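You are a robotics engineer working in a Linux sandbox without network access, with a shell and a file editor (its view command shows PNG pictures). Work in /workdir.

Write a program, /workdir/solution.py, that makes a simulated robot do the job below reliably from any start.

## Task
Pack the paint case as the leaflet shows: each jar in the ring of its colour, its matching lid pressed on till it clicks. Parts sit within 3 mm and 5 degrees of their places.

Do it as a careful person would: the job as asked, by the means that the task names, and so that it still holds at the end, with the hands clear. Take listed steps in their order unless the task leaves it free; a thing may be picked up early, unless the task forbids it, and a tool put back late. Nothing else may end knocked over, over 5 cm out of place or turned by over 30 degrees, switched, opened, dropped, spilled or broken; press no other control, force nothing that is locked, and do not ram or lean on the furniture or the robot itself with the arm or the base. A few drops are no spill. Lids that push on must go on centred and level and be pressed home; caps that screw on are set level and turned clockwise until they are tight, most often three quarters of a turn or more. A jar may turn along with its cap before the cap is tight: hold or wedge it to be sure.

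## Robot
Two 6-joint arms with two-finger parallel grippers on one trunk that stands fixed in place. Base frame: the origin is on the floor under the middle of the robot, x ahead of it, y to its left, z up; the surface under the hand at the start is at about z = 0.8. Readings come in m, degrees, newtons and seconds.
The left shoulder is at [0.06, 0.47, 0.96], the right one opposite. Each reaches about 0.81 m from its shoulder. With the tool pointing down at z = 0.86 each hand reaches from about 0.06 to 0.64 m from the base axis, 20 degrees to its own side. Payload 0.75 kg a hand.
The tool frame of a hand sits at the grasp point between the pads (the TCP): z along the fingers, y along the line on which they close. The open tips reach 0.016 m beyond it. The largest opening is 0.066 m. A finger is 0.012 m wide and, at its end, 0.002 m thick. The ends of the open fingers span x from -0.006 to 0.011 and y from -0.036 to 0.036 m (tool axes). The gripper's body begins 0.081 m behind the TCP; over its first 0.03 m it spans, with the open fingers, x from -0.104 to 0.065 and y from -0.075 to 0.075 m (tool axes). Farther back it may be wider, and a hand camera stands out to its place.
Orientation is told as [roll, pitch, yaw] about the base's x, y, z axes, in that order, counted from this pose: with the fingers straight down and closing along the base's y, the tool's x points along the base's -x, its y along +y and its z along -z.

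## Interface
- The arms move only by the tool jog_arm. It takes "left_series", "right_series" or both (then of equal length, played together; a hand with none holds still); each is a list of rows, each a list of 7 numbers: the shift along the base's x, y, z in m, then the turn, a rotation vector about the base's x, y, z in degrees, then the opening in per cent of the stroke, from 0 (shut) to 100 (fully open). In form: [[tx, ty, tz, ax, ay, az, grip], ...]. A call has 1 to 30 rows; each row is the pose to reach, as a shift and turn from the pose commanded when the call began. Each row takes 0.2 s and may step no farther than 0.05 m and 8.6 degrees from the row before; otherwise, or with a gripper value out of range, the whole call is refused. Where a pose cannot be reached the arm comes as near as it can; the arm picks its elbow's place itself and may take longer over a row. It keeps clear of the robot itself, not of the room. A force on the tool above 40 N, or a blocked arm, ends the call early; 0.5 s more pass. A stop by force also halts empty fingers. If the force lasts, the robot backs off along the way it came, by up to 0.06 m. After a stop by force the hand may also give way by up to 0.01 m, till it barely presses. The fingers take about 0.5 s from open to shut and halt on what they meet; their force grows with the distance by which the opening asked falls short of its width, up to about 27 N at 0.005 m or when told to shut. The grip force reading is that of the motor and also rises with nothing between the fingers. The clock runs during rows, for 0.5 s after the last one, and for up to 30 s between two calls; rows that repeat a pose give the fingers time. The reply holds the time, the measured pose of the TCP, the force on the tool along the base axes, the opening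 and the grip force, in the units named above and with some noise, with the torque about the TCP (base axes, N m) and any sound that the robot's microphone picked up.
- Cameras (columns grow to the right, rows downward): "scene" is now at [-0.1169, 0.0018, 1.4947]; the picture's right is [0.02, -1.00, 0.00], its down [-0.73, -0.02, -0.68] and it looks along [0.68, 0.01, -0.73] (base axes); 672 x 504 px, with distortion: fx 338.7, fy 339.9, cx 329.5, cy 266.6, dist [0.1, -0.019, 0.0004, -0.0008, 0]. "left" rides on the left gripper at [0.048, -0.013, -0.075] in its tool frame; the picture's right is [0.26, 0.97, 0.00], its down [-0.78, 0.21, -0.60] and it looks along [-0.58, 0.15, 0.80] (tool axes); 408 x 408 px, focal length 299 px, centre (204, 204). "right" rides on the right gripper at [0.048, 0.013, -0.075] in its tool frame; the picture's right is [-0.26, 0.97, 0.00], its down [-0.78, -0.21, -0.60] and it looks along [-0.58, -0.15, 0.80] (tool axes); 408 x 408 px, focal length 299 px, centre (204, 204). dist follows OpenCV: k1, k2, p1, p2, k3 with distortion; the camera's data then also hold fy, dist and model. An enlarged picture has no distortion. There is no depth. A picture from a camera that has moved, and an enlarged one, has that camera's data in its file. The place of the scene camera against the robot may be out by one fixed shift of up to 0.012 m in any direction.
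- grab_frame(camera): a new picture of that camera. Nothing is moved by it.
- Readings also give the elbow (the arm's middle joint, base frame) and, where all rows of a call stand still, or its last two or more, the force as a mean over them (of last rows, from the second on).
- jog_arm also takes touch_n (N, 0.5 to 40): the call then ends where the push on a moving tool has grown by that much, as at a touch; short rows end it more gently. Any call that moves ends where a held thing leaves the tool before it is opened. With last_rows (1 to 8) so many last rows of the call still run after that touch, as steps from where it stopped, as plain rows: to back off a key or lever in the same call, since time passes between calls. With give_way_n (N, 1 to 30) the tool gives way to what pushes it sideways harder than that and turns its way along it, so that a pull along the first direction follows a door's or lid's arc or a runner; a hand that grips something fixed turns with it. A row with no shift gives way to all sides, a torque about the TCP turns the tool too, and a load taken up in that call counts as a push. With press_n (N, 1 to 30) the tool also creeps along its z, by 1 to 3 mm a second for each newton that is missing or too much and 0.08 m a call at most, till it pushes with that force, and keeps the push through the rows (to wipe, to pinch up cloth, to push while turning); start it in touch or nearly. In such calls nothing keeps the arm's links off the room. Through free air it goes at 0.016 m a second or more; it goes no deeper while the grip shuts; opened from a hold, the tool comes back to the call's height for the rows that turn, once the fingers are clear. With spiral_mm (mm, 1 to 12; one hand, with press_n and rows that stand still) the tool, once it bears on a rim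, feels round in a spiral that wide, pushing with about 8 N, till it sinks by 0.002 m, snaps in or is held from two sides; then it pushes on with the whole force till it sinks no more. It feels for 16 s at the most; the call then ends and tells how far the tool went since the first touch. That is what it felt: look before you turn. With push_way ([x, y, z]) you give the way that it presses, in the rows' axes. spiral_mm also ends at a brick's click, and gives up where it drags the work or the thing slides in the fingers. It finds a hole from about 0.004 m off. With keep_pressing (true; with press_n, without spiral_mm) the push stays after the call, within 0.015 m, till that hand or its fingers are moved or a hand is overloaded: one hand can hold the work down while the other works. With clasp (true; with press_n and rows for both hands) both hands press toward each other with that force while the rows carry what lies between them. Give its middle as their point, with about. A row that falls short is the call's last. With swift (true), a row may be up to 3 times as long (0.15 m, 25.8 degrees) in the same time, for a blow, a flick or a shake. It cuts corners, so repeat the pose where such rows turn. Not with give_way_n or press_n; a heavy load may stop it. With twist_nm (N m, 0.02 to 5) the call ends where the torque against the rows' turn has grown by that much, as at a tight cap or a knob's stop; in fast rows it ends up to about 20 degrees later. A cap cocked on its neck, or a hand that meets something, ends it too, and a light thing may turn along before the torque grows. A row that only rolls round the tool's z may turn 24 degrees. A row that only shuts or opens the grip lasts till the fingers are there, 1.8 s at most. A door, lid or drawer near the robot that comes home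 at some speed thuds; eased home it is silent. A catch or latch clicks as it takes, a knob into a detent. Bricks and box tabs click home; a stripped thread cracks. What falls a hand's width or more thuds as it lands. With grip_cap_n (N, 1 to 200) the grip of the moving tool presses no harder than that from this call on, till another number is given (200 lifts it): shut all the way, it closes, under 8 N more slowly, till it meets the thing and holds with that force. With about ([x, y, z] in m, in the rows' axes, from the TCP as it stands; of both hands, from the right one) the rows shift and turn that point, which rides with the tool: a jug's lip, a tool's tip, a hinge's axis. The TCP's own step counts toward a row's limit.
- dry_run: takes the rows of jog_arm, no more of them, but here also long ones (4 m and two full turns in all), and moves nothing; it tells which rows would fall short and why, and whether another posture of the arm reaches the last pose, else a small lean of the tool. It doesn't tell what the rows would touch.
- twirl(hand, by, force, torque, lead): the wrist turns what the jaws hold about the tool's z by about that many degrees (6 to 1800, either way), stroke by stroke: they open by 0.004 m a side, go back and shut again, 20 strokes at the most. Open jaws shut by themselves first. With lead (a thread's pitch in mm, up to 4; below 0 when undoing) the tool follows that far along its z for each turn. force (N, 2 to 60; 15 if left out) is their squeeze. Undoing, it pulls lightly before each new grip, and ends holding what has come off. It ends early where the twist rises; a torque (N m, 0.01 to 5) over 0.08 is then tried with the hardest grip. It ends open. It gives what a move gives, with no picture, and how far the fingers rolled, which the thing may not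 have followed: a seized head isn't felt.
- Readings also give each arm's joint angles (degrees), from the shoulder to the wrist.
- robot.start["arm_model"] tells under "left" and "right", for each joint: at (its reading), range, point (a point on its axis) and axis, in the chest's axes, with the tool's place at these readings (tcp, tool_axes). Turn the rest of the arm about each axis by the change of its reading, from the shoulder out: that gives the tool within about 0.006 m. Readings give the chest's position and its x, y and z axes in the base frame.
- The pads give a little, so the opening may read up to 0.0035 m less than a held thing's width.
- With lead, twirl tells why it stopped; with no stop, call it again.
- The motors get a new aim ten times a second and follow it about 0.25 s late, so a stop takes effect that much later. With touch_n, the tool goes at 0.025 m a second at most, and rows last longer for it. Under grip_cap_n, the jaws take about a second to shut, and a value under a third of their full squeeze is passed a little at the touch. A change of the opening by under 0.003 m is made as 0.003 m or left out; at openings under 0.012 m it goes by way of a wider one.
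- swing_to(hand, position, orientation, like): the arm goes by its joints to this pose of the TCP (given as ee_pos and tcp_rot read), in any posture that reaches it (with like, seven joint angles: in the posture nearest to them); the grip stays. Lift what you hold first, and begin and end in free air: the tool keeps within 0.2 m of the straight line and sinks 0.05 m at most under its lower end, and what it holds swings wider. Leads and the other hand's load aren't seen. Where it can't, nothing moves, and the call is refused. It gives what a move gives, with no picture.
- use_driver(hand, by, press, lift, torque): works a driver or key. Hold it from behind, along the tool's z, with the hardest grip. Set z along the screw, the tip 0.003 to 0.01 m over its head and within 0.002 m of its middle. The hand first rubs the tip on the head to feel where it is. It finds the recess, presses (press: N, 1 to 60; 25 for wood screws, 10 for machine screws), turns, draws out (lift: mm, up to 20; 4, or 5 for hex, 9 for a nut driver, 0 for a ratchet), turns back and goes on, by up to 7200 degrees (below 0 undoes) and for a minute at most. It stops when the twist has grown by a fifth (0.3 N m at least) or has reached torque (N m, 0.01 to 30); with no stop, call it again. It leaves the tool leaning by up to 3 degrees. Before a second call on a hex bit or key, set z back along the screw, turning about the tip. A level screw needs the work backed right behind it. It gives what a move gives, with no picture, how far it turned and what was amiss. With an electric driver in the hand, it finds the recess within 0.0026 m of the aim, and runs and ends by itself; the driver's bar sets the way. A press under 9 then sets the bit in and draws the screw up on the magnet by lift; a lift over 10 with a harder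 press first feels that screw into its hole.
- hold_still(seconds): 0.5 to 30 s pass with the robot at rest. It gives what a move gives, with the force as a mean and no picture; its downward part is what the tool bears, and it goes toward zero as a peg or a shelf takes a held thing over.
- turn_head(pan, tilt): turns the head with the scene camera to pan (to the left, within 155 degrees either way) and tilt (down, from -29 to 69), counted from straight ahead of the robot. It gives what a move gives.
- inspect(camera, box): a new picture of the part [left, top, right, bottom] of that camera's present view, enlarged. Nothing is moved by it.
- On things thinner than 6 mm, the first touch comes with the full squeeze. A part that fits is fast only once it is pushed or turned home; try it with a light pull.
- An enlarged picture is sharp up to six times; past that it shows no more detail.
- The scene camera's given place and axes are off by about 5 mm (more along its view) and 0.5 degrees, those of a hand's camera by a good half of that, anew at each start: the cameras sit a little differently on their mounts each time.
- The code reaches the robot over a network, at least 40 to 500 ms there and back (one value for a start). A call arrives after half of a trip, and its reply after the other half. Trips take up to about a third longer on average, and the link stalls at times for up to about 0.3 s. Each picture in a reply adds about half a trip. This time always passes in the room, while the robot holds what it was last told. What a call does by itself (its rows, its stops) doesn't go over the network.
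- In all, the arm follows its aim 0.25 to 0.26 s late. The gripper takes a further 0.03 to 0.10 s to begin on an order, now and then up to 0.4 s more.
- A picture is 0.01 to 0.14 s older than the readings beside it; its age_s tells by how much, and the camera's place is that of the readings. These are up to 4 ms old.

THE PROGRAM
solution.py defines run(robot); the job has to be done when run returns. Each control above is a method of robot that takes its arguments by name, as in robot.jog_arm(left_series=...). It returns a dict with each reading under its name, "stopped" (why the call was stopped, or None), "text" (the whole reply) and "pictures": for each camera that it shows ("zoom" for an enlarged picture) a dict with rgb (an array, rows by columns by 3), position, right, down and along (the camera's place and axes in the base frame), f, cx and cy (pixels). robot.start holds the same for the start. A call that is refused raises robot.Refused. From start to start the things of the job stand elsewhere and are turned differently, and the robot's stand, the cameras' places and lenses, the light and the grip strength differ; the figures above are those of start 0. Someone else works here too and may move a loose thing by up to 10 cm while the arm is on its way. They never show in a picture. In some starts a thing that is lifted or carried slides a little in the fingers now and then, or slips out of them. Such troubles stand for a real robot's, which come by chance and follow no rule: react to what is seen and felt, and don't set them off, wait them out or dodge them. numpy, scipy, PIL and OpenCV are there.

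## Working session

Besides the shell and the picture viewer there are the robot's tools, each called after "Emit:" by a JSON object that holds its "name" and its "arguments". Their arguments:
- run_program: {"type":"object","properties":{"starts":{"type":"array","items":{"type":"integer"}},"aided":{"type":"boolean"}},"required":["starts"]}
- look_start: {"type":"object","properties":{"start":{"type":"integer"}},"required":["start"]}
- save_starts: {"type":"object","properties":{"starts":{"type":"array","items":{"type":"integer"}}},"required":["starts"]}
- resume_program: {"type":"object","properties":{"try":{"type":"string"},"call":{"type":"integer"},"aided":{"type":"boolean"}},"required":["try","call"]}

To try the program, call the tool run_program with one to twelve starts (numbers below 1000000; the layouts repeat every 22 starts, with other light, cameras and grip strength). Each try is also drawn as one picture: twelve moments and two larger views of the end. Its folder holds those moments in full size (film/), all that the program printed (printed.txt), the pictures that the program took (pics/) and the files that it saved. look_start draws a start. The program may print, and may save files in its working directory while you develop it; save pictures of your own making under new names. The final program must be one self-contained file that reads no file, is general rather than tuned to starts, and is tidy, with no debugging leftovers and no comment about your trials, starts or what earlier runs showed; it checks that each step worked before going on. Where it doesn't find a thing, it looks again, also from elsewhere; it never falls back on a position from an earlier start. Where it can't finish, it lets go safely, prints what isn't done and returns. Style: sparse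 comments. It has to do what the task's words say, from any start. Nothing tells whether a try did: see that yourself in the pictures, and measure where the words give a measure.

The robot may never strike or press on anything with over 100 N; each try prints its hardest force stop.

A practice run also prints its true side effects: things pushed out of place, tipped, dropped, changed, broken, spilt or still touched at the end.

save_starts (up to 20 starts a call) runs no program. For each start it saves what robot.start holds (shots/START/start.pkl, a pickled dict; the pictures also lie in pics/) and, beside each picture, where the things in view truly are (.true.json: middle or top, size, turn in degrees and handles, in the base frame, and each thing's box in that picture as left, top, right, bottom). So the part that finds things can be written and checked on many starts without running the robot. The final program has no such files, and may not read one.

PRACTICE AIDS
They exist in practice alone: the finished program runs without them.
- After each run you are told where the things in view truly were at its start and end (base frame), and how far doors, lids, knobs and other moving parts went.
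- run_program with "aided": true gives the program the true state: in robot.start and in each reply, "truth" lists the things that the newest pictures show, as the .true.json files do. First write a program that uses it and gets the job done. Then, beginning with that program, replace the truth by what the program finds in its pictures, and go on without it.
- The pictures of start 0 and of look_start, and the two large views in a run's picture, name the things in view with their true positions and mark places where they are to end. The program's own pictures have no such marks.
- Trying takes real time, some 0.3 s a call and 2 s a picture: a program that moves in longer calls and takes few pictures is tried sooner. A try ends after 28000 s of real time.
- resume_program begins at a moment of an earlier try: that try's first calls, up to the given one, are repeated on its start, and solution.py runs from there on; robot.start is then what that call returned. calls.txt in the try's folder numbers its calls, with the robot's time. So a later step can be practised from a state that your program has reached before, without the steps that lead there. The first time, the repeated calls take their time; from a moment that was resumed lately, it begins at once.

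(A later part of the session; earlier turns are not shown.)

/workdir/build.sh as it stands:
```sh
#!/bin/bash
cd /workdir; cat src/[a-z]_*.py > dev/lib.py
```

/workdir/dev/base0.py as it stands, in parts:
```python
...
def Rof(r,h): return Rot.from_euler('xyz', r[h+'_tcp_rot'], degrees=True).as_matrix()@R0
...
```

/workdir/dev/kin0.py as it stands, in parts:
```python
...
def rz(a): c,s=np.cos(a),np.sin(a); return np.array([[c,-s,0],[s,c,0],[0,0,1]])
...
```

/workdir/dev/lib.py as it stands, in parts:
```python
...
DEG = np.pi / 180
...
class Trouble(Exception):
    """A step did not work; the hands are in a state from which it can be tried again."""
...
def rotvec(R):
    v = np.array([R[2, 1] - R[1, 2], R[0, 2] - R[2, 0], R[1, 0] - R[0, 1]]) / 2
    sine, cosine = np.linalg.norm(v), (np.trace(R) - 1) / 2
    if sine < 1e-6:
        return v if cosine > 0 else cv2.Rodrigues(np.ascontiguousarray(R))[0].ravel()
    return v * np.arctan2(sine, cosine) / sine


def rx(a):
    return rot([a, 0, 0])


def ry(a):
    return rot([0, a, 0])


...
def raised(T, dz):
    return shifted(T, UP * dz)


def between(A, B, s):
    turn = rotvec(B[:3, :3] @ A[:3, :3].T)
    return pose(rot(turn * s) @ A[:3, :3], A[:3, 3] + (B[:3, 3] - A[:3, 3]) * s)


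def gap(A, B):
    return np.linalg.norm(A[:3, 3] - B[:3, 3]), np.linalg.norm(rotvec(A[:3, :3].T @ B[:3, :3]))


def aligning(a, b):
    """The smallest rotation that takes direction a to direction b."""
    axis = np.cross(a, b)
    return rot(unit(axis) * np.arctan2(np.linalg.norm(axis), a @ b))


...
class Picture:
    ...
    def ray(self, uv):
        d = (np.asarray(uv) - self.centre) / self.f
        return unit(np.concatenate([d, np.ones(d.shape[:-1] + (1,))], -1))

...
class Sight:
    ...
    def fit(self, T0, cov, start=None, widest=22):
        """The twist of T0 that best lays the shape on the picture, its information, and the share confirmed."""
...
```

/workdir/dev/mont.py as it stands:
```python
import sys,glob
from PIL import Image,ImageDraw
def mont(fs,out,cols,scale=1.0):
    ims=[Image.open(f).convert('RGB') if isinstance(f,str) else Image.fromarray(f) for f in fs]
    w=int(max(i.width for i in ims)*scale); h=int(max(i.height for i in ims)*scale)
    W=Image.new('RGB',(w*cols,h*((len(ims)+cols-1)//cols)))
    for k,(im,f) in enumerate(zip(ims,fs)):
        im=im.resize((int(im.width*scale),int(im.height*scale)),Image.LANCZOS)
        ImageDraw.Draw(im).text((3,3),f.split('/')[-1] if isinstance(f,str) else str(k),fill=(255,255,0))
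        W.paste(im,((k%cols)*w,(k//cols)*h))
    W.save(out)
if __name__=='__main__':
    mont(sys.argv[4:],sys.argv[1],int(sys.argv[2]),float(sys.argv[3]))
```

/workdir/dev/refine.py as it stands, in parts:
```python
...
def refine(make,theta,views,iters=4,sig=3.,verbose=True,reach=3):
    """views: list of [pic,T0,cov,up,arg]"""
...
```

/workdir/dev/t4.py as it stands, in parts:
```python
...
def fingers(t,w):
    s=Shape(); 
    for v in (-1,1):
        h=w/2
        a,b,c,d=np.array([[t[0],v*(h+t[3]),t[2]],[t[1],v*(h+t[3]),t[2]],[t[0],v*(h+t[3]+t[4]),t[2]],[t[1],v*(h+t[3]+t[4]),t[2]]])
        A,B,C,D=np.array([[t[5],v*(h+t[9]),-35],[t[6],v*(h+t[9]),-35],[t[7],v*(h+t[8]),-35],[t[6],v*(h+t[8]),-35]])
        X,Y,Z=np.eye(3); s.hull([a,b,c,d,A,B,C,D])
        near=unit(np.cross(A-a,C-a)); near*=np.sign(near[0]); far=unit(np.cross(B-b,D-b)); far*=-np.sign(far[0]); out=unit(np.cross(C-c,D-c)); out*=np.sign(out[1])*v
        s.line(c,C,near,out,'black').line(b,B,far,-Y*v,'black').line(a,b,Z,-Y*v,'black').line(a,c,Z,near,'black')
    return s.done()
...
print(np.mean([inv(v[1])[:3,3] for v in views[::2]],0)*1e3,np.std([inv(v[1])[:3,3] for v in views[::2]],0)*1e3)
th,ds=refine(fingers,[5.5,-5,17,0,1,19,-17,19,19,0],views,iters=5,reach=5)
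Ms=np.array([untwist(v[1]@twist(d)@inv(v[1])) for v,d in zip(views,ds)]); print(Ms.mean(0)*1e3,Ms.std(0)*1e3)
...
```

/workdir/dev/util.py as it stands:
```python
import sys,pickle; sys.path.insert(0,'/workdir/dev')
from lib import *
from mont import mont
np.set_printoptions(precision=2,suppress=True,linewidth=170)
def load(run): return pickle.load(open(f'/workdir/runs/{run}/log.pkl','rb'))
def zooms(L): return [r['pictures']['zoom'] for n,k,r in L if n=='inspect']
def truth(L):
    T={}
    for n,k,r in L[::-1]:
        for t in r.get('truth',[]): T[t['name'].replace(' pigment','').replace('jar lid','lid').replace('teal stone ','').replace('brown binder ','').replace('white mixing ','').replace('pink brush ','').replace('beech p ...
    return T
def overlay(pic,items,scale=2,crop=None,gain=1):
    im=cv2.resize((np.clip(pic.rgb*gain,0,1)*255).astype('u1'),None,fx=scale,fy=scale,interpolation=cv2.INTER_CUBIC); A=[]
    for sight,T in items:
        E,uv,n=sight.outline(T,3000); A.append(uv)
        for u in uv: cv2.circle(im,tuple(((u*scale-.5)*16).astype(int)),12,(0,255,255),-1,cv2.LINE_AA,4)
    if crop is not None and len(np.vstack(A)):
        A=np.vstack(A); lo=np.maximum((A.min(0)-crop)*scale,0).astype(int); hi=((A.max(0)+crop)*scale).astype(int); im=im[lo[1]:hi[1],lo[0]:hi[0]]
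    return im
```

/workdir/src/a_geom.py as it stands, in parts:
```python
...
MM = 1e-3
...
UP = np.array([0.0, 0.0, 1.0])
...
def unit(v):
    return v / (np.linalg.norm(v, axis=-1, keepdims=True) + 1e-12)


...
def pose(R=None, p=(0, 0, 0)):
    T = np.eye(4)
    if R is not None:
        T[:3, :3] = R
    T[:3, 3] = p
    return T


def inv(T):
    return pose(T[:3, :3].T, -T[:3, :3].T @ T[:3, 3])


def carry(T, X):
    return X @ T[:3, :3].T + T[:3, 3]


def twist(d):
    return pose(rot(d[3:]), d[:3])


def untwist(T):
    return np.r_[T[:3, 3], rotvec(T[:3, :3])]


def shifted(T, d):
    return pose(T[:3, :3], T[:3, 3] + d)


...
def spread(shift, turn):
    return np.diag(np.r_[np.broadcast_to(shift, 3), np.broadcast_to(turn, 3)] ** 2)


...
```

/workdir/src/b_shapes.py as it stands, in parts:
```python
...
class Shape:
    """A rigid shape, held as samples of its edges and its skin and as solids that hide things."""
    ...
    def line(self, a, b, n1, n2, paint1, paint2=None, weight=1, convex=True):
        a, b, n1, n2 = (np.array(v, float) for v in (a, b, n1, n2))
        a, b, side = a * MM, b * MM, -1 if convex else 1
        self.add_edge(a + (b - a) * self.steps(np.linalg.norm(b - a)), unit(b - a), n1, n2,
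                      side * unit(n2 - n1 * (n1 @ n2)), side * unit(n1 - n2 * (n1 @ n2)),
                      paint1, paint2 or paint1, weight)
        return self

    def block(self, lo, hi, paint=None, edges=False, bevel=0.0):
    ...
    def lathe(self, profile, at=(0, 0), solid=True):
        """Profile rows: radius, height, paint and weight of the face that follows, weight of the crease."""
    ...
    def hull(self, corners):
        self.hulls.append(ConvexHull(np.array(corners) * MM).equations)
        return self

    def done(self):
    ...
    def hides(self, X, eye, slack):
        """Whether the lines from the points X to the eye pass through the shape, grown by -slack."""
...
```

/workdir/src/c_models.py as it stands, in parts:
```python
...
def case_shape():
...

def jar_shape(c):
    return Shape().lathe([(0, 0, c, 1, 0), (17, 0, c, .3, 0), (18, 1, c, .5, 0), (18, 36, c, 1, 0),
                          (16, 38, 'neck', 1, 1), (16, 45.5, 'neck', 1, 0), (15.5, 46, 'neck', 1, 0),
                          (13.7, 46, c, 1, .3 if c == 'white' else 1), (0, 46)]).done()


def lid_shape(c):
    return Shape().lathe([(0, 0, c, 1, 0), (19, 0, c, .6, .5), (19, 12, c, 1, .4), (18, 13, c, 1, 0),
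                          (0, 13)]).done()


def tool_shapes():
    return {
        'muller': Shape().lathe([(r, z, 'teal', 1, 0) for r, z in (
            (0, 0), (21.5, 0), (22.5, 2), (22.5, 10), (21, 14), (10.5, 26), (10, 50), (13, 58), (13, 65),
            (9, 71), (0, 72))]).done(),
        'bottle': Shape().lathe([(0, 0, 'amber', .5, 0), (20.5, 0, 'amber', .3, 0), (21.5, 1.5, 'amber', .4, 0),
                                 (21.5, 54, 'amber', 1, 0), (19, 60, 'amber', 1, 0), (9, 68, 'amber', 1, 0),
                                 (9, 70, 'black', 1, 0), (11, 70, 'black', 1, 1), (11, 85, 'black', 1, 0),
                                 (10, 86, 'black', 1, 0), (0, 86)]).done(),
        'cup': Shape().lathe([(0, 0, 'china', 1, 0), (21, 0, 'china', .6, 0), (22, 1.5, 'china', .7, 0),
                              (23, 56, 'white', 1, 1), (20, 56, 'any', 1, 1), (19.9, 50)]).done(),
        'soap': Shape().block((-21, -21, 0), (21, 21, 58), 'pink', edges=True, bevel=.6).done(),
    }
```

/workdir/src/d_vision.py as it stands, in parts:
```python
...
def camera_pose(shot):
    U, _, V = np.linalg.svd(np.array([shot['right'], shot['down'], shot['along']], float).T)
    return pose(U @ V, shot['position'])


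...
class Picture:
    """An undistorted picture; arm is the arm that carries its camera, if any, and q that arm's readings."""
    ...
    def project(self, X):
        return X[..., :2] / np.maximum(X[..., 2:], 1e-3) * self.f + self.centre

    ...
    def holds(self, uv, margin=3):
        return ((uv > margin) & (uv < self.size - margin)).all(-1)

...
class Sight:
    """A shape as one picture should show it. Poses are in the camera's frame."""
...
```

View /tmp/a.png

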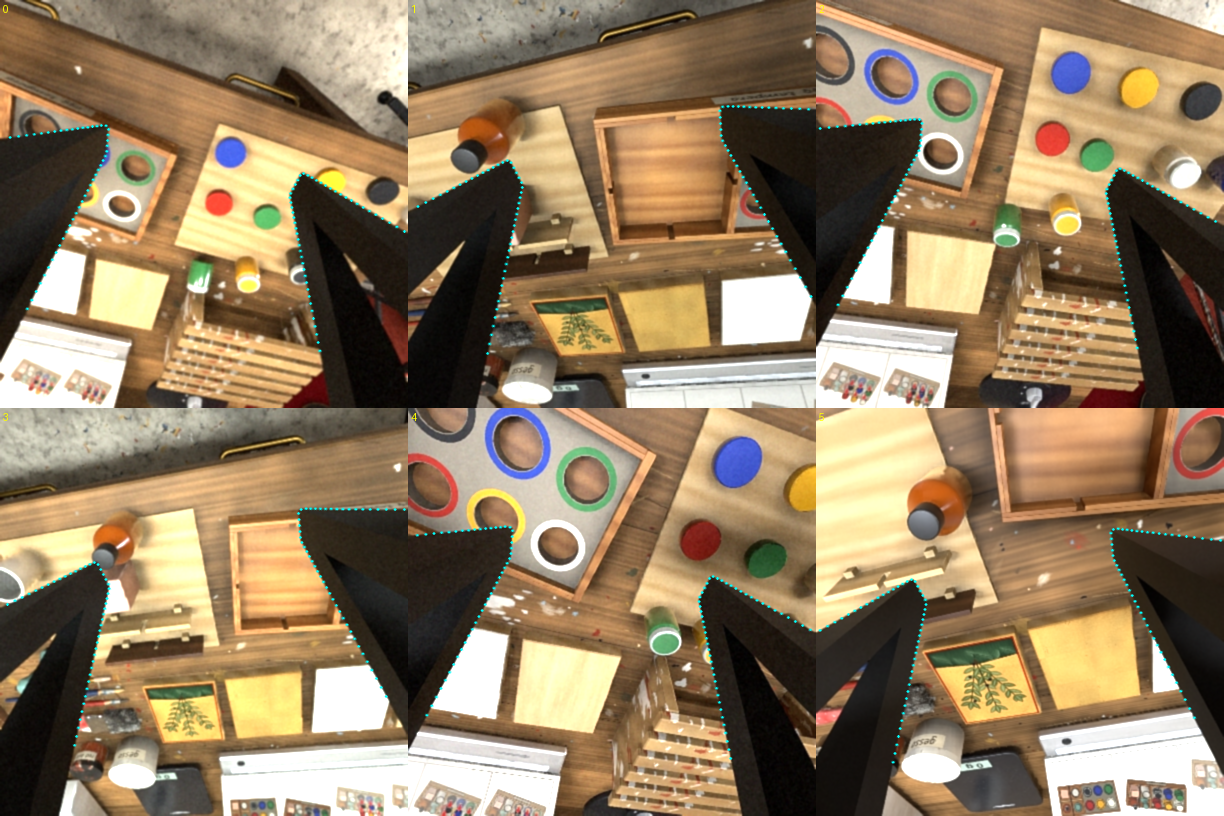

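```bash
cd /workdir/dev && sed -i 's/^    s=Shape(); $/    s=Shape(); t=np.array(t); t[3]=0/; s/\[5.5,-5,17,0,1,19,-17,19,19,0\]/[8.4,-1.4,16,0,1.6,19,-17,19,21,2]/; s/iters=5/iters=3/' t4.py && python3 t4.py
cat > t5.py <<'E'
from refine import *
from base0 import Rof
# views of standing things from the survey runs and the close-ups
def tp(t): return pose(rz(t['yaw']*DEG),[*t['centre'][:2],t['foot_top_z'][0]])
runs=['010_start118']+[f'009_start{k}' for k in range(110,121)]
V={}
for run in runs:
    L=load(run); TR=truth(L); Z=zooms(L); cz=Z[0] if '010' in run else Z[8]
    C=camera_pose(cz); up=C[:3,:3].T@UP; pic=Picture(cz); s=Sight(pic,case_shape(),up); T=inv(C)@tp(TR['case'])
    for k in range(3):
        d,info,sh=s.fit(T,spread(.008,.01) if k<2 else spread(.003,.005),widest=30); T=T@twist(d)
    C2=tp(TR['case'])@inv(T); print(run,round(sh,2),untwist(inv(C)@C2)*1e3, cz['f'])
    V.setdefault('case',[]).append([pic,T,spread(.003,.003),up,0])
    for z in (Z[1:8] if '010' in run else Z[:8]):
        pic=None
        for n,t in TR.items():
            if n=='case' or t.get('tilt',0)>1.5: continue
            T=inv(C2)@tp(t); X=T[:3,3]; uv=X[:2]/X[2]*z['f']+[z['cx'],z['cy']]
            if 60<uv[0]<612 and 110<uv[1]<470:
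                pic=pic or Picture(z); V.setdefault(n,[]).append([pic,T,spread([.003,.003,.001],[.002,.002,.02]),up,n])
pickle.dump({k:[[dict(rgb=(v[0].rgb*0).astype('u1')[:1,:1]),*v[1:]] for v in vs] for k,vs in V.items()},open('/tmp/v.pkl','wb'))
print({k:len(v) for k,v in V.items()}); print(TR['muller'])
E
python3 t5.py
```

```text
[ 48.17 -12.61 -73.6 ] [0.93 0.79 0.32]
0 [  8.66  -1.06  15.6    0.     1.68  19.   -17.    19.21  22.59   3.42] share 0.67
1 [  8.61  -1.22  15.97   0.     1.63  19.   -19.07  19.16  22.97   4.78] share 0.86
2 [  8.61  -1.22  15.98   0.     1.64  19.   -19.11  19.19  22.83   4.82] share 0.88
sd [0.37 0.37 0.41 3.   0.06 3.   0.44 0.37 0.4  0.08]
[ 0.21  0.09  0.13 -0.47  0.45 -0.21] [1.76 1.78 3.7  1.86 3.06 3.45]
[ 48.36 -13.26 -74.05] [2.3  1.66 3.06] [ 48.39  12.89 -74.76] [2.37 1.56 3.29]
010_start118 0.94 [-8.17  0.4  14.29 -3.89 -9.77  4.36] 1397.7
009_start110 0.91 [ 5.76  4.17 -7.   -5.11 -3.54  0.25] 1590.0
009_start111 0.94 [-1.46  1.83 -0.91 -3.8   1.28  0.22] 1537.0
009_start112 0.95 [-1.47 10.88  6.87 -5.55  2.18  1.97] 1462.4
009_start113 0.95 [ 2.63  8.02 -3.53  9.04  1.37  5.41] 1600.4
009_start114 0.95 [-1.27 12.79 -1.43  4.32  0.88 -0.2 ] 1646.3
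009_start115 0.94 [ 0.16  5.18 -4.4  -2.36 -4.73  1.69] 1569.4
009_start116 0.95 [  3.83   6.7    9.56 -10.48  -1.04  -7.3 ] 1489.1
009_start117 0.94 [-10.64   2.59   9.78  -1.29   3.82  -6.52] 1523.5
009_start118 0.93 [-8.32  1.8  14.33 -3.2  -9.95  4.01] 1488.1
009_start119 0.95 [ 4.07  7.38 -7.99 -5.08  0.53  8.2 ] 1467.3
009_start120 0.96 [-9.47  0.32 -0.57 -0.56 -0.26  2.61] 1514.6
{'case': 12, 'yellow jar': 11, 'yellow lid': 4, 'muller': 6, 'bottle': 8, 'cup': 6, 'soap': 4, 'pale divider': 7, 'dark divider': 12, 'red jar': 6, 'black jar': 6, 'white lid': 4, 'blue jar': 2, 'white jar': 3, 'green jar': 7, 'red lid': 1}
{'name': 'teal stone muller', 'centre': [0.432, -0.468, 0.844], 'size': [0.045, 0.045, 0.072], 'yaw': 106.0, 'tilt': 0, 'foot_top_z': [0.808, 0.88]}
```

```bash
cd /workdir/dev && sed -i '/^pickle.dump/d' t5.py && cat > t6.py <<'E'
import io,contextlib
with contextlib.redirect_stdout(io.StringIO()): from t5 import *
def muller(t,a): return Shape().lathe([(r, z, 'teal', 1, 0) for r, z in ((0, 0), (t[0], 0), (t[1], 3), (t[2], 9), (t[3], 14), (t[4],20),(t[5], 26),(t[6],34), (t[7], 44),(t[8],51), (t[9], 57), (t[10], 63),(t[11],68), (5, t[12]), (0, t[12]+.3))]).done()
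def bottle(t,a): return Shape().lathe([(0, 0, 'amber', .5, 0), (t[0], 0, 'amber', .3, 0), (t[1], 2, 'amber', .4, 0),(t[2], 48, 'amber', 1, 0), (t[3], 54, 'amber', 1, 0), (t[4], 60, 'amber', 1, 0),(t[5], 66, 'amber', 1, 0),
   (t[5], t[6], 'black', 1, 0), (t[7], t[6], 'black', 1, 1), (t[7], t[8]-1, 'black', 1, 0),(t[7]-1, t[8], 'black', 1, 0), (0, t[8])]).done()
def cup(t,a): return Shape().lathe([(0, 0, 'china', 1, 0), (t[0]-1, 0, 'china', .6, 0), (t[0], 1.5, 'china', .7, 0),(t[1], t[2], 'white', 1, 1), (t[3], t[2], 'any', 1, 1), (t[3]-.1, 50)]).done()
def soap(t,a): return Shape().block((-t[0], -t[0], 0), (t[0], t[0], t[1]), 'pink', edges=True, bevel=.6).done()
def jar(t,a):
    c=a.split()[0]
    return Shape().lathe([(0, 0, c, 1, 0), (t[0], 0, c, .3, 0), (t[1], 1, c, .5, 0), (t[1], t[2], c, 1, 0),(t[3], t[4], 'neck', 1, 1), (t[3], t[5]-.5, 'neck', 1, 0), (t[3]-.5, t[5], 'neck', 1, 0),(t[6], t[5], c, 1, .3 if c == 'white' else 1), (0, t[5])]).done()
def lid(t,a):
    c=a.split()[0]
    return Shape().lathe([(0, 0, c, 1, 0), (t[0], 0, c, .6, .5), (t[1], t[2], c, 1, .4), (t[3], t[4], c, 1, 0),(0, t[4])]).done()
ims=[]
for f,th,key in ((muller,[21.5,22.5,22.5,21,16,10.5,10,10,11,13,13.5,11.5,72],'muller'),(bottle,[20.5,21.5,21.5,20.5,16,9,70,11,86],'bottle'),(cup,[21,23,56,20],'cup'),(soap,[21,58],'soap'),(jar,[17,18,36,16,38,46,13.7],'jar'),(lid,[19,19,12,18,13],'lid')):
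    vs=sum([v for k,v in V.items() if key in k],[]); th,ds=refine(f,th,vs,iters=4,verbose=False,sig=1.5,reach=5); th,ds=refine(f,th,vs,iters=1,sig=1.5); print(key)
    for v,d in list(zip(vs,ds))[:3]: ims.append(overlay(v[0],[(Sight(v[0],f(th,v[4]),v[3]),v[1]@twist(d))],2,8,gain=1.3)[:300,:220])
mont(ims,'/tmp/a.png',6)
E
time python3 t6.py
```

```text
0 [22.76 22.43 22.54 19.67 15.15 11.28 10.93 10.88 11.86 14.25 14.1  11.93 72.  ] share 0.59
sd [0.06 0.15 0.03 0.06 0.1  0.08 0.08 0.09 0.08 0.04 0.03 0.05 1.5 ]
muller
0 [19.89 21.38 21.09 19.89 15.61  9.   70.11 10.81 86.37] share 0.63
sd [0.1  0.05 0.03 0.04 0.28 1.5  0.1  0.01 0.1 ]
bottle
0 [21.48 23.05 54.57 19.91] share 0.87
sd [0.06 0.02 0.11 0.02]
cup
0 [20.84 57.24] share 0.72
sd [0.02 0.09]
soap
0 [16.42 17.64 36.21 16.15 37.81 46.02 13.66] share 0.76
sd [0.49 0.02 0.23 0.01 0.06 0.05 0.01]
jar
0 [18.1  18.87 12.63 18.31 13.43] share 0.79
sd [0.05 0.02 0.08 0.05 0.09]
lid
real	0m12.435s
user	0m17.477s
sys	0m0.838s
```

View /tmp/a.png

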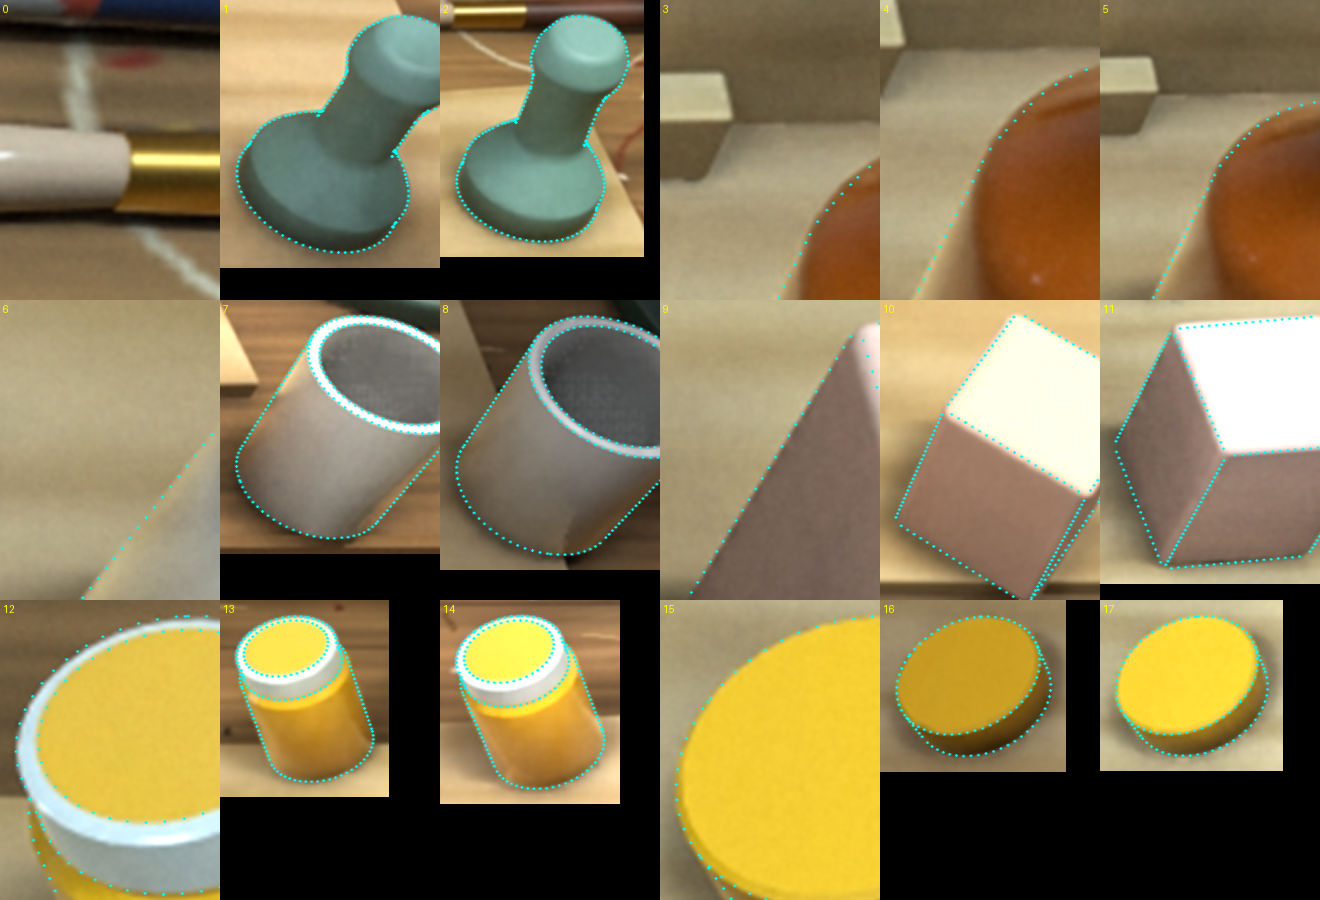

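```bash
cd /workdir && df -h . | tail -1 && python3 - <<'E'
import re
s=open('src/c_models.py').read()
i=s.index('def jar_shape')
s=s[:i]+'''def jar_shape(c):
    return Shape().lathe([(0, 0, c, 1, 0), (17, 0, c, .3, 0), (17.9, 1, c, .4, 0), (17.9, 36, c, 1, 0),
                          (16.1, 37.9, 'neck', 1, 1), (16.1, 45.5, 'neck', 1, 0), (15.6, 46, 'neck', 1, 0),
                          (13.7, 46, c, 1, .3 if c == 'white' else 1), (0, 46)]).done()


def lid_shape(c):
    return Shape().lathe([(0, 0, c, 1, 0), (18.9, 0, c, .6, .5), (18.9, 12.4, c, 1, .4), (18.3, 13, c, 1, 0),
                          (0, 13)]).done()


def muller_shape():
    return Shape().lathe([(r, z, 'teal', 1, 0) for r, z in (
        (0, 0), (22.5, 0), (22.5, 10.2), (11, 25.7), (10.9, 49.5), (14.2, 56.5), (14.2, 64.8), (8.4, 72),
        (0, 72))]).done()


def bottle_shape():
    body = [(0, 0, .5), (20, 0, .3), (21.4, 2, .4), (21.2, 50, 1), (19.9, 54, 1), (15.6, 60, 1), (9, 66, 1)]
    return Shape().lathe([(r, z, 'amber', trust, 0) for r, z, trust in body] + [
        (9, 70, 'black', 1, 0), (10.8, 70, 'black', 1, 1), (10.8, 85.2, 'black', 1, 0), (9.8, 86.2, 'black', 1, 0),
        (0, 86.2)]).done()


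def cup_shape():
    return Shape().lathe([(0, 0, 'china', 1, 0), (20.5, 0, 'china', .6, 0), (21.5, 1.5, 'china', .7, 0),
                          (23, 55, 'white', 1, 1), (20, 55, 'any', 1, 1), (19.9, 50)]).done()


def soap_shape():
    return Shape().block((-20.9, -20.9, 0), (20.9, 20.9, 57.5), 'pink', edges=True, bevel=.6).done()


# A finger in the tool's frame, y counted from its pad: rows of z, least and most x, least and most y.
FINGER = np.array([(16, -1.2, 8.6, 0, 1.7), (-35, -19.5, 19.5, 4, 23.5)])
KNUCKLE = np.array([(-36, -21, 22, 4, 26), (-44, -25, 28, 4, 30), (-56, -25, 28, 5, 31), (-80, -25, 20, 5, 31)])
HAND = [((-32, -75, -104), (34, 75, -79)), ((34, -26, -98), (66, 26, -70)), ((-112, -24, -140), (-55, 24, -86)),
        ((-55, -26, -215), (34, 26, -104))]
PINCH = np.array([3.7, 0, 11]) * MM


def corners(rows, side, width):
    return np.array([(x, side * (width / MM / 2 + y), z) for z, *rest in rows for x in rest[:2] for y in rest[2:]])


def finger_shape(width):
    s = Shape()
    for side in (-1, 1):
        s.hull(corners(FINGER, side, width)).hull(corners(KNUCKLE, side, width))
        b, d, a, c, B, D, A, C = corners([FINGER[0], (-35, -19.1, 19.2, 4.8, 22.8)], side, width)
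        inward, near, far = np.array([0, -side, 0]), unit(np.cross(A - a, C - a)), unit(np.cross(B - b, D - b))
        near, far, out = near * np.sign(near[0]), -far * np.sign(far[0]), unit(np.cross(C - c, D - c))
        s.line(c, C, near, out * np.sign(out[1]) * side, 'black').line(b, B, far, inward, 'black')
        s.line(a, b, UP, inward, 'black').line(a, c, UP, near, 'black')
    return s.done()


def solid(boxes):
    s = Shape(6 * MM)
    for lo, hi in boxes:
        s.block(lo, hi, 'black', edges=True)
    return s.done()


HAND_SHAPE = solid(HAND)
LINK_SHAPE = solid([((-35, -35, -20), (35, 35, 320))])


def hand_points(width):
    """Points on the outside of the gripper, the fingertips' first."""
    rows = [FINGER[0] + (FINGER[1] - FINGER[0]) * s for s in (0, .1, .22, .36, .52, .74, 1)] + list(KNUCKLE[1:3])
    rings = [corners([row], side, width) for row in rows for side in (-1, 1)]
    rings += [(ring + ring[[1, 3, 0, 2]]) / 2 for ring in rings[4:]]
    faces = [np.array(list(itertools.product(*(np.linspace(a, b, int((b - a) / 18) + 2) for a, b in zip(lo, hi)))))
             for lo, hi in HAND]
    faces = [f[(f[:, 2] == hi[2]) | ((f[:, 0] == lo[0]) | (f[:, 0] == hi[0])) & (abs(f[:, 1]) == hi[1])]
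             for f, (lo, hi) in zip(faces, HAND)]
    return np.vstack(rings + faces) * MM
'''
open('src/c_models.py','w').write(s)
s=open('src/a_geom.py').read()
s=s.replace('''def shifted(T, d):''','''def adjoint(T):
    A = np.zeros((6, 6))
    A[:3, :3] = A[3:, 3:] = T[:3, :3]
    A[:3, 3:] = np.cross(np.eye(3), T[:3, 3]) @ T[:3, :3]
    return A


def shifted(T, d):''').replace('''    return pose(T[:3, :3], T[:3, 3] + d)
''','''    T = T.copy()
    T[..., :3, 3] += d
    return T
''')
open('src/a_geom.py','w').write(s)
E
./build.sh; cd dev; cat > t7.py <<'E'
from util import *
from base0 import Rof
L=load('010_start118'); r=L[0][2]; M=inv(pose(Rof(r,'left'),r['left_ee_pos']))@camera_pose(r['pictures']['left'])
ims=[]; T=None
for i,(n,k,r) in enumerate(L):
    if n=='grab_frame':
        w=L[i-1][2]['left_width']; pic=Picture(r['pictures']['left']); S=finger_shape(w)
        if T is None:
            T=inv(M); A=adjoint(M); s=Sight(pic,S,UP); s.seen=lambda T,P: pic.holds(pic.project(carry(T,P)))
            d,info,q=s.fit(T,A@spread([.002,.002,.004],.004)@A.T); T=T@twist(d); print(d*1e3,q)
        uv=np.stack(np.meshgrid(np.arange(408)+.5,np.arange(408)+.5),-1).reshape(-1,2); X=carry(inv(T),pic.ray(uv)*.3)
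        m=S.hides(X,inv(T)[:3,3],-.0005).reshape(408,408); im=(pic.rgb**.5*255).astype('u1'); im[m]=im[m]//2+[100,0,0]; ims.append(im)
mont(ims,'/tmp/a.png',3,.8); print(len(hand_points(.04)))
print(L[3][2]['text'][:900]); print(L[3][2].keys()); print(L[-1][2]['pictures']['left']['right'])
E
python3 t7.py; cat ../runs/010_start118/calls.txt | head -5
```

```text
/dev/vda        252G  2.0G   80G   3% /
[-2.92 -1.33  6.1  -1.05 -2.52  3.24] 0.9583053479256797
294
5.53 times; it has an f, cx and cy of its own
dict_keys(['stopped', 'text', '5.53 times; it has an f, cx and cy of its own', 'truth', 'pictures'])
[ 0.43  0.9  -0.04]
1 2.6 s jog_arm
2 5.2 s jog_arm
3 5.6 s inspect
4 6.2 s inspect
5 6.9 s inspect
```

View /tmp/a.png

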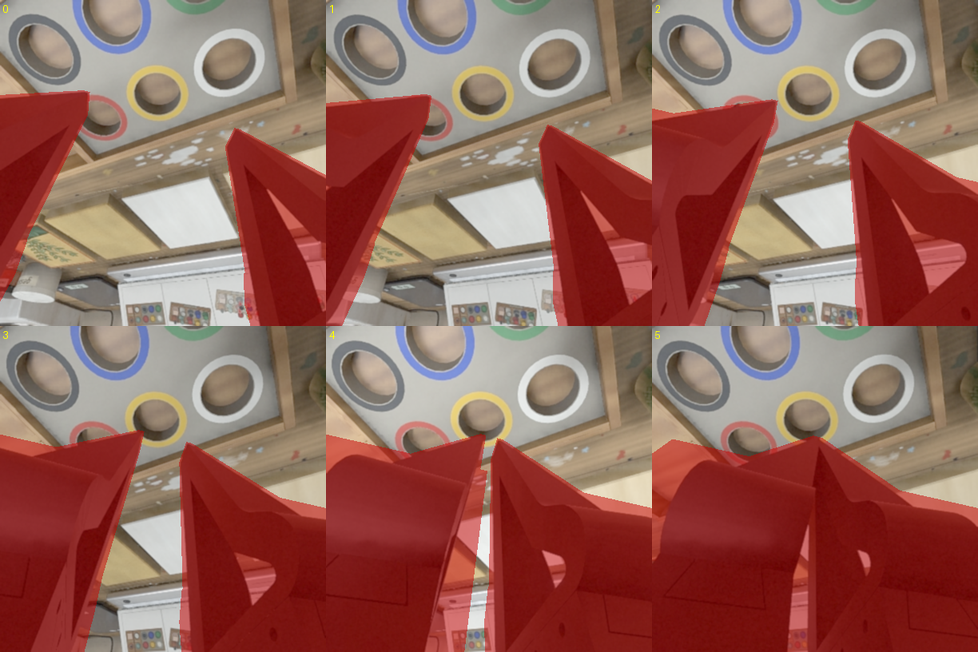

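```bash
cd /workdir && sed -i 's/^KNUCKLE = .*/KNUCKLE = np.array([(-37, -18, 20, 5, 24), (-45, -20, 26, 6, 28), (-56, -21, 27, 6, 29), (-80, -21, 20, 6, 29)])/' src/c_models.py && cat > src/e_belief.py <<'E'


# ---------------------------------------------------------------- what is believed

class Belief:
    """One Kalman filter over the errors of the cameras, the arms and the things, six numbers each."""
    SIZE = 6 * 32

    def __init__(self):
        self.P = np.zeros((self.SIZE, self.SIZE))
        self.parts = []

    def origin(self):
        return np.eye(4), np.zeros((6, self.SIZE))

    def relate(self, eye, body):
        """The pose of one frame in another, and how its twist depends on the errors."""
        H = adjoint(inv(body[0])) @ (body[1] - eye[1])
        return inv(eye[0]) @ body[0], H, H @ self.P @ H.T + 1e-12 * np.eye(6)

    def learn(self, H, S, d, info, floor):
        blur = np.linalg.inv(np.eye(6) + info @ floor)
        prior = np.linalg.inv(S)
        after = np.linalg.inv(prior + blur @ info)
        K = self.P @ H.T @ prior
        change = K @ after @ blur @ (prior + info) @ d
        self.P -= K @ (S - after) @ K.T
        self.P = (self.P + self.P.T) / 2
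        for part in self.parts:
            part.value = part.value @ twist(change[part.span])


class Part:
    """An uncertain pose within a belief. A frame is a pose with its Jacobian."""

    def __init__(self, belief, value, cov):
        self.belief, self.span = belief, slice(6 * len(belief.parts), 6 * len(belief.parts) + 6)
        belief.parts.append(self)
        self.value = None
        self.reset(value, cov)

    def fade(self, keep, cov):
        P = self.belief.P
        P[self.span] *= keep
        P[:, self.span] *= keep
        P[self.span, self.span] += cov

    def reset(self, value, cov):
        self.value = value
        self.fade(0, cov)

    def loosen(self, shift, turn):
        self.fade(1, spread(shift, turn))

    def after(self, frame):
        T, J = frame[0] @ self.value, frame[1].copy()
        J[:, self.span] += adjoint(T)
        return T, J


class Thing(Part):
    """A loose thing. Its pose is kept relative to its holder: a hand, the case, or nothing."""

    def __init__(self, belief, name, shape, grips=(), turns=0):
        super().__init__(belief, None, np.zeros((6, 6)))
        self.name, self.shape, self.grips, self.turns = name, shape, grips, turns
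        self.value, self.holder, self.known, self.packed = np.eye(4), None, False, False

    def frame(self):
        return self.after(self.holder.frame() if self.holder else self.belief.origin())

    @property
    def pose(self):
        return (self.holder.pose if self.holder else np.eye(4)) @ self.value

    def put(self, T, cov, holder=None):
        self.holder, self.known = holder, True
        self.reset(inv(holder.pose) @ T if holder else T, cov)
E
cat > src/f_arm.py <<'E'


# ---------------------------------------------------------------- arms

DOWN = np.diag([-1.0, 1.0, -1.0])
RANGES = np.array([(-175, 175), (-104, 70), (2, 178), (-175, 175), (-105, 126), (-175, 175)]) * DEG
UPPER, FORE, WRIST = np.hypot(.06, .3), .3, .1997
CROOK = np.arctan2(.06, .3)
STRETCH = .597
OPEN = .066


def pointing(yaw, lean=0.0):
    return rz(yaw) @ ry(-lean) @ DOWN


def chain(side, q):
    """The frames of the six joints and the tool's."""
    steps = ((rz(side * q[0]), (.06, -.47 * side, .96)), (ry(q[1]), (0, 0, 0)), (ry(q[2]), (.06, 0, .3)),
             (rz(side * q[3]), (0, 0, FORE)), (ry(q[4]), (0, 0, 0)), (rz(side * q[5]), (0, 0, 0)),
             (None, (0, 0, WRIST)))
    return list(itertools.accumulate((pose(*step) for step in steps), np.matmul))


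def solve(side, T):
    """Joint angles for tool poses, elbow up and wrist bent down, and the span from shoulder to wrist."""
    R = T[..., :3, :3]
    x, y, h = np.moveaxis(T[..., :3, 3] - WRIST * R[..., 2] - (.06, -.47 * side, .96), -1, 0)
    waist, span = np.arctan2(y, x), np.sqrt(x ** 2 + y ** 2 + h ** 2)
    reach = np.minimum(span, STRETCH + .006)
    bend = np.arccos(np.clip((reach ** 2 - UPPER ** 2 - FORE ** 2) / (2 * UPPER * FORE), -1, 1))
    upper = np.arccos(np.clip(h / reach, -1, 1)) - np.arctan2(FORE * np.sin(bend), UPPER + FORE * np.cos(bend))
    cw, sw, cp, sp = np.cos(waist), np.sin(waist), np.cos(upper + bend), np.sin(upper + bend)
    back = np.stack([cw * cp, sw * cp, -sp, -sw, cw, 0 * cw, cw * sp, sw * sp, cp], -1).reshape(R.shape)
    M = back @ R
    return np.stack([side * waist, upper - CROOK, bend + CROOK, side * np.arctan2(M[..., 1, 2], M[..., 0, 2]),
                     np.arccos(np.clip(M[..., 2, 2], -1, 1)), side * np.arctan2(M[..., 2, 1], -M[..., 2, 0])], -1), span


class Arm:
    """One arm. Joint angles are as read; poses are where the tool is believed truly to be."""

    def __init__(self, robot, name, belief):
        self.robot, self.name, self.belief = robot, name, belief
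        self.side = -1 if name == 'left' else 1
        self.base = Part(belief, np.eye(4), spread(1 * MM, .1 * DEG))
        self.errors = Part(belief, np.eye(4), spread(1.5 * DEG, 1.5 * DEG))
        self.flex = Part(belief, np.eye(4), FLEX)
        self.q, self.width, self.grip, self.load = None, OPEN, OPEN, None
        self.read(robot.start)
        self.given_mount = inv(chain(self.side, self.q)[-1]) @ camera_pose(robot.start['pictures'][name])
        self.mount = Part(belief, self.given_mount, spread(np.array([2, 2, 4]) * MM, .3 * DEG))
        self.band = np.array([.25, .85, .35, .2, .2, .2]) * DEG
        self.slack, self.aim = np.zeros(6), self.q

    def read(self, reply):
        roll, pitch, yaw = np.array(reply[self.name + '_tcp_rot']) * DEG
        self.width = reply[self.name + '_width']
        self.note(pose(rz(yaw) @ ry(pitch) @ rx(roll) @ DOWN, reply[self.name + '_ee_pos']))

    def note(self, reading):
        q = solve(self.side, reading)[0]
        if self.q is not None:
            moved = np.linalg.norm(q - self.q) / DEG
            keep = np.exp(-moved / 40)
            self.flex.value = twist(untwist(self.flex.value) * keep)
            self.flex.fade(keep, FLEX * (1 - keep ** 2))
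            self.errors.loosen(.008 * DEG * moved ** .5, .008 * DEG * moved ** .5)
        self.q = q

    def links(self, q):
        return [self.base.value @ F for F in chain(self.side, q + untwist(self.errors.value))]

    def at(self, q):
        return self.links(q)[-1] @ self.flex.value

    @property
    def pose(self):
        return self.at(self.q)

    def frame(self):
        *joints, T = self.links(self.q)
        J = self.base.after(self.belief.origin())[1]
        axes = np.array([F[:3, 1] if i in (1, 2, 4) else F[:3, 2] * self.side for i, F in enumerate(joints)])
        J[:, self.errors.span] = np.c_[np.cross([F[:3, 3] for F in joints], axes), axes].T
        return self.flex.after((T, J))

    def solve(self, T):
        q, span = solve(self.side, inv(self.base.value) @ T @ inv(self.flex.value))
        return q - untwist(self.errors.value), span

    def line(self, A, B, step):
        n = int(np.ceil(max(gap(A, B)[0] / step, gap(A, B)[1] / (200 * step), 1)))
        return list(self.solve(np.array([between(A, B, (k + 1) / n) for k in range(n)]))[0])

    def jog(self, aims, **options):
        """Commands joint angles, a row each; returns the reply of the last call made."""
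        reply = None
        for first in range(0, len(aims), 30):
            start, rows = chain(self.side, self.aim)[-1], []
            for q in aims[first:first + 30]:
                T = chain(self.side, q)[-1]
                rows.append(np.r_[T[:3, 3] - start[:3, 3], rotvec(T[:3, :3] @ start[:3, :3].T) / DEG,
                                  np.clip(100 * self.grip / OPEN, 0, 100)].tolist())
                self.aim = q
            reply = self.robot.jog_arm(**{self.name + '_series': rows}, **options)
            self.read(reply)
            if reply['stopped']:
                self.anchor(0 * self.slack)
                break
        return reply

    def anchor(self, slack):
        self.slack, self.aim = slack, self.q + slack

    def follow(self, path, free=True):
        """Leads the joints along a path, each ahead by its friction. In free air, a miss is put down to the aim."""
        aims, last = [], self.aim - self.slack
        before = self.aim
        for q in path:
            self.slack = np.clip(self.slack + 8 * (q - last), -self.band, self.band)
            shift, turn = gap(*(chain(self.side, a)[-1] for a in (before, q + self.slack)))
            n = int(np.ceil(max(shift / .042, turn / (7.5 * DEG), 1)))
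            aims += [before + (q + self.slack - before) * (k + 1) / n for k in range(n)]
            last, before = q, aims[-1]
        reply = self.jog(aims)
        if reply['stopped']:
            raise Trouble(f'the {self.name} arm was stopped: {reply["stopped"]}')
        if free:
            self.anchor(self.slack)
        return reply

    def straight(self, T, step=10 * MM, free=True):
        return self.follow(self.line(self.at(self.aim - self.slack), T, step), free)

    def settle(self, T, way, within, tries=6):
        """Comes to a pose with every joint on the move as it will be when the tool goes on along a way."""
        q = self.solve(T)[0]
        onward = self.solve(shifted(T, way * 8 * MM))[0] - q
        back = np.where(onward < 0, -1, 1) * np.array([.3, .3, .3, .6, .6, .6]) * DEG
        start = self.solve(shifted(T, -way * 8 * MM))[0] - back
        for _ in range(tries):
            self.follow([start, start, start + (q - start) * .4, start + (q - start) * .75, q, q])
            if within(self.pose):
                return True
        return False

    def squeeze(self, width):
        self.grip = np.clip(width, 0, OPEN)
        return self.jog([self.aim] * 2)

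    def screens(self):
        links, T = self.links(self.q), self.pose
        bones = [pose(aligning(UP, unit(links[i + 1][:3, 3] - links[i][:3, 3])), links[i][:3, 3]) for i in (1, 2)]
        return [(finger_shape(self.width), T, -.8 * MM), (HAND_SHAPE, T, -3 * MM)] + [
            (LINK_SHAPE, B, 0) for B in bones]
E
sed -i 's/^OPEN = .066/OPEN = .066\nFLEX = spread(.4 * MM, .2 * DEG)/' src/f_arm.py
cat > dev/hook.py <<'E'


# ---- dev hook
import pickle, time
np.set_printoptions(precision=2, suppress=True, linewidth=170)
LOG = []
class Logged:
    def __init__(s, robot):
        s.robot = robot; s.start = robot.start; s.Refused = robot.Refused; s.n = 0; s.truth = {}; s.clock = 0
        s.keep('start', {}, s.start)
    def keep(s, name, k, r):
        LOG.append((name, k, r)); s.clock = r.get('clock', s.clock)
        for t in r.get('truth', []):
            n = t['name']
            for w in (' pigment', 'teal stone ', 'brown binder ', 'white mixing ', 'pink brush ', 'beech paint '): n = n.replace(w, '')
            s.truth[n.replace('jar lid', 'lid')] = dict(t, call=s.n)
    def __getattr__(s, name):
        def f(**k):
            r = getattr(s.robot, name)(**k); s.n += 1; s.keep(name, k, r); return r
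        return f
def dump(): pickle.dump(LOG, open('log.pkl', 'wb'))
E
cat > dev/x1.py <<'E'
def run(robot):
    R=Logged(robot); b=Belief(); rng=np.random.default_rng(0)
    try:
        for name in ('left','right'):
            a=Arm(R,name,b); s=-a.side
            for P,yaw,lean in (((.42,.35*s,.93),0,0),((.5,.1*s,.93),-40*s,15)):
                T=pose(pointing(yaw*DEG,lean*DEG),P); a.straight(T,.04); q=a.q.copy(); band=a.band; a.band=0*band; a.anchor(0*band); Q=[]
                for k in range(6):
                    d=(1 if k%2==0 else -1)*np.array([1,-1,1,1,1,1])*3*DEG
                    a.follow([q+d*.3,q+d*.7,q+d,q+d],free=False); Q.append((q+d-a.q)*np.sign(d))
                Q=np.array(Q)/DEG; print(name,'band',(Q[1:]+Q[:-1]).mean(0)/2,'sd',((Q[1:]+Q[:-1])/2).std(0)); a.band=band; a.anchor(np.sign(d)*band)
                E=[]
                for k in range(8):
                    T2=shifted(T,rng.normal(0,.001,3)); a.settle(T2,-UP,lambda W:True); E.append(np.r_[a.pose[:3,3]-T2[:3,3],rotvec(a.pose[:3,:3]@T2[:3,:3].T)]*np.r_[[1e3]*3,[1/DEG]*3])
                print(' settle first',E[0],'rms',np.sqrt((np.array(E[1:])**2).mean(0)))
                for dz in (-.008,-.03,0):
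                    T3=raised(T2,dz); a.straight(T3,.004); print(' go',dz,(a.pose[:3,3]-T3[:3,3])*1e3, end='')
                print()
            a.straight(pose(pointing(0),(.3,.5*s,1.12)),.04)
    finally: dump()
E
cat > build.sh <<'E'
#!/bin/bash
# ./build.sh            -> dev/lib.py only;  ./build.sh final -> clean solution.py;  ./build.sh a.py b.py -> solution.py with dev hooks
cd /workdir; cat src/[a-z]_*.py > dev/lib.py
if [ "$1" = final ]; then cp dev/lib.py solution.py; elif [ -n "$1" ]; then (cd dev; cat lib.py hook.py "$@") > solution.py; fi
E
./build.sh x1.py; cd dev; python3 -c "
from util import *
for s in (-1,1):
    q=np.array([.3,.2,1.2,.4,1.1,-2.]); print(solve(s,chain(s,q)[-1]))
st=pickle.load(open('../shots/0/start.pkl','rb'))
class R: start=st
a=Arm(R,'left',Belief()); print(a.q/DEG, st['left_joint angles']); print(st['left_ee_pos'],st['left_tcp_rot'].tolist() if hasattr(st['left_tcp_rot'],'tolist') else st['left_tcp_rot'], np.array(st['pictures']['left']['right']).tolist())
"
```

```text
(array([ 0.3,  0.2,  1.2,  0.4,  1.1, -2. ]), np.float64(0.5313923248416573))
(array([ 0.3,  0.2,  1.2,  0.4,  1.1, -2. ]), np.float64(0.5313923248416573))
[50.03  5.38 79.95 -0.13 95.6  49.91] [50.0, 5.5, 0.0, 79.8, -0.1, 95.6, 49.8]
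[0.3068, 0.1763, 1.0778] [0.8, 0.5, -0.1] [-0.2546, 0.9669, 0.0169]
```

Emit:
{"name": "run_program", "arguments": {"starts": [121]}}

```text
start 121: the program ran to its end; ended at 138 s after 74 calls; force stops 0; side effects: none; picture: runs/011_start121/film.png
truly, at the start (base frame, m): beech paint case middle [0.444, 0.008, 0.817], turned -91.0 degrees; white pigment jar middle [0.457, 0.381, 0.831], turned -3.0 degrees; yellow pigment jar middle [0.562, 0.304, 0.831], turned -156.0 degrees; red pigment jar middle [0.607, 0.428, 0.818], turned 74.0 degrees; green pigment jar middle [0.571, 0.24, 0.831], turned 162.0 degrees; blue pigment jar middle [0.513, 0.459, 0.831], turned -127.0 degrees; black pigment jar middle [0.54, 0.384, 0.831], turned -90.0 degrees; pale divider middle [0.502, -0.265, 0.828], turned -87.0 degrees; dark divider middle [0.552, -0.263, 0.828], turned -87.0 degrees; teal stone muller middle [0.502, -0.384, 0.844], turned 104.0 degrees; brown binder bottle middle [0.441, -0.212, 0.851], turned -76.0 degrees; white mixing cup middle [0.404, -0.486, 0.822], turned 176.0 degrees; pink brush soap middle [0.388, -0.285, 0.837], turned -115.0 degrees; white jar lid middle [0.406, 0.503, 0.812], turned 35.0 degrees; yellow jar lid middle [0.36, 0.284, 0.812], turned 47.0 degrees; red jar lid middle [0.47, 0.24, 0.814], turned -90.0 degrees
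truly, at the end (base frame, m): beech paint case middle [0.444, 0.008, 0.817], turned -91.0 degrees; white pigment jar middle [0.43, 0.435, 0.831], turned -2.0 degrees; yellow pigment jar middle [0.562, 0.304, 0.831], turned -156.0 degrees; red pigment jar middle [0.607, 0.428, 0.818], turned 74.0 degrees; green pigment jar middle [0.571, 0.24, 0.831], turned 162.0 degrees; blue pigment jar middle [0.513, 0.459, 0.831], turned -127.0 degrees; black pigment jar middle [0.54, 0.384, 0.831], turned -90.0 degrees; pale divider middle [0.502, -0.265, 0.828], turned -87.0 degrees; dark divider middle [0.552, -0.263, 0.828], turned -87.0 degrees; teal stone muller middle [0.502, -0.384, 0.844], turned 104.0 degrees; brown binder bottle middle [0.441, -0.212, 0.851], turned -76.0 degrees; white mixing cup middle [0.404, -0.486, 0.822], turned 176.0 degrees; pink brush soap middle [0.388, -0.285, 0.837], turned -115.0 degrees; white jar lid middle [0.406, 0.503, 0.812], turned 35.0 degrees; yellow jar lid middle [0.36, 0.284, 0.812], turned 47.0 degrees; red jar lid middle [0.47, 0.24, 0.814], turned -90.0 degrees
left band [0.15 0.61 0.43 0.24 0.28 0.08] sd [0.06 0.07 0.09 0.03 0.15 0.11]
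 settle first [ 0.37 -2.27 -0.04 -0.2  -0.4   0.2 ] rms [0.81 0.6  1.47 0.2  0.13 0.35]
 go -0.008 [0.73 1.17 0.45] go -0.03 [-1.27 -0.33 -0.55] go 0 [1.23 1.07 2.25]
left band [0.06 0.75 0.37 0.2  0.25 0.16] sd [0.11 0.07 0.11 0.1  0.11 0.14]
 settle first [-2.9  -1.99 -3.06  0.21 -0.05 -0.25] rms [0.8  1.57 1.68 0.16 0.26 0.09]
 go -0.008 [ 2.01  3.24 -0.46] go -0.03 [-2.29 -0.96  0.04] go 0 [ 4.61  2.34 -1.56]
right band [0.16 0.7  0.5  0.32 0.12 0.05] sd [0.08 0.09 0.11 0.04 0.12 0.17]
 settle first [ 1.5   3.08  1.24 -0.1  -0.2  -0.3 ] rms [0.8  0.74 1.02 0.15 0.05 0.14]
 go -0.008 [-0.3  -2.15  0.42] go -0.03 [-0.6   0.55  0.52] go 0 [-1.2  -1.05  0.32]
right band [-0.02  0.79  0.46  0.32 -0.   -0.06] sd [0.06 0.12 0.23 0.11 0.16 0.12]
 settle first [-3.7   1.12 -0.72 -0.21 -0.05  0.55] rms [0.66 1.07 1.63 0.23 0.15 0.21]
 go -0.008 [ 0.64 -0.45  2.57] go -0.03 [-0.26  1.15 -0.53] go 0 [-1.06 -2.15 -3.13]
```

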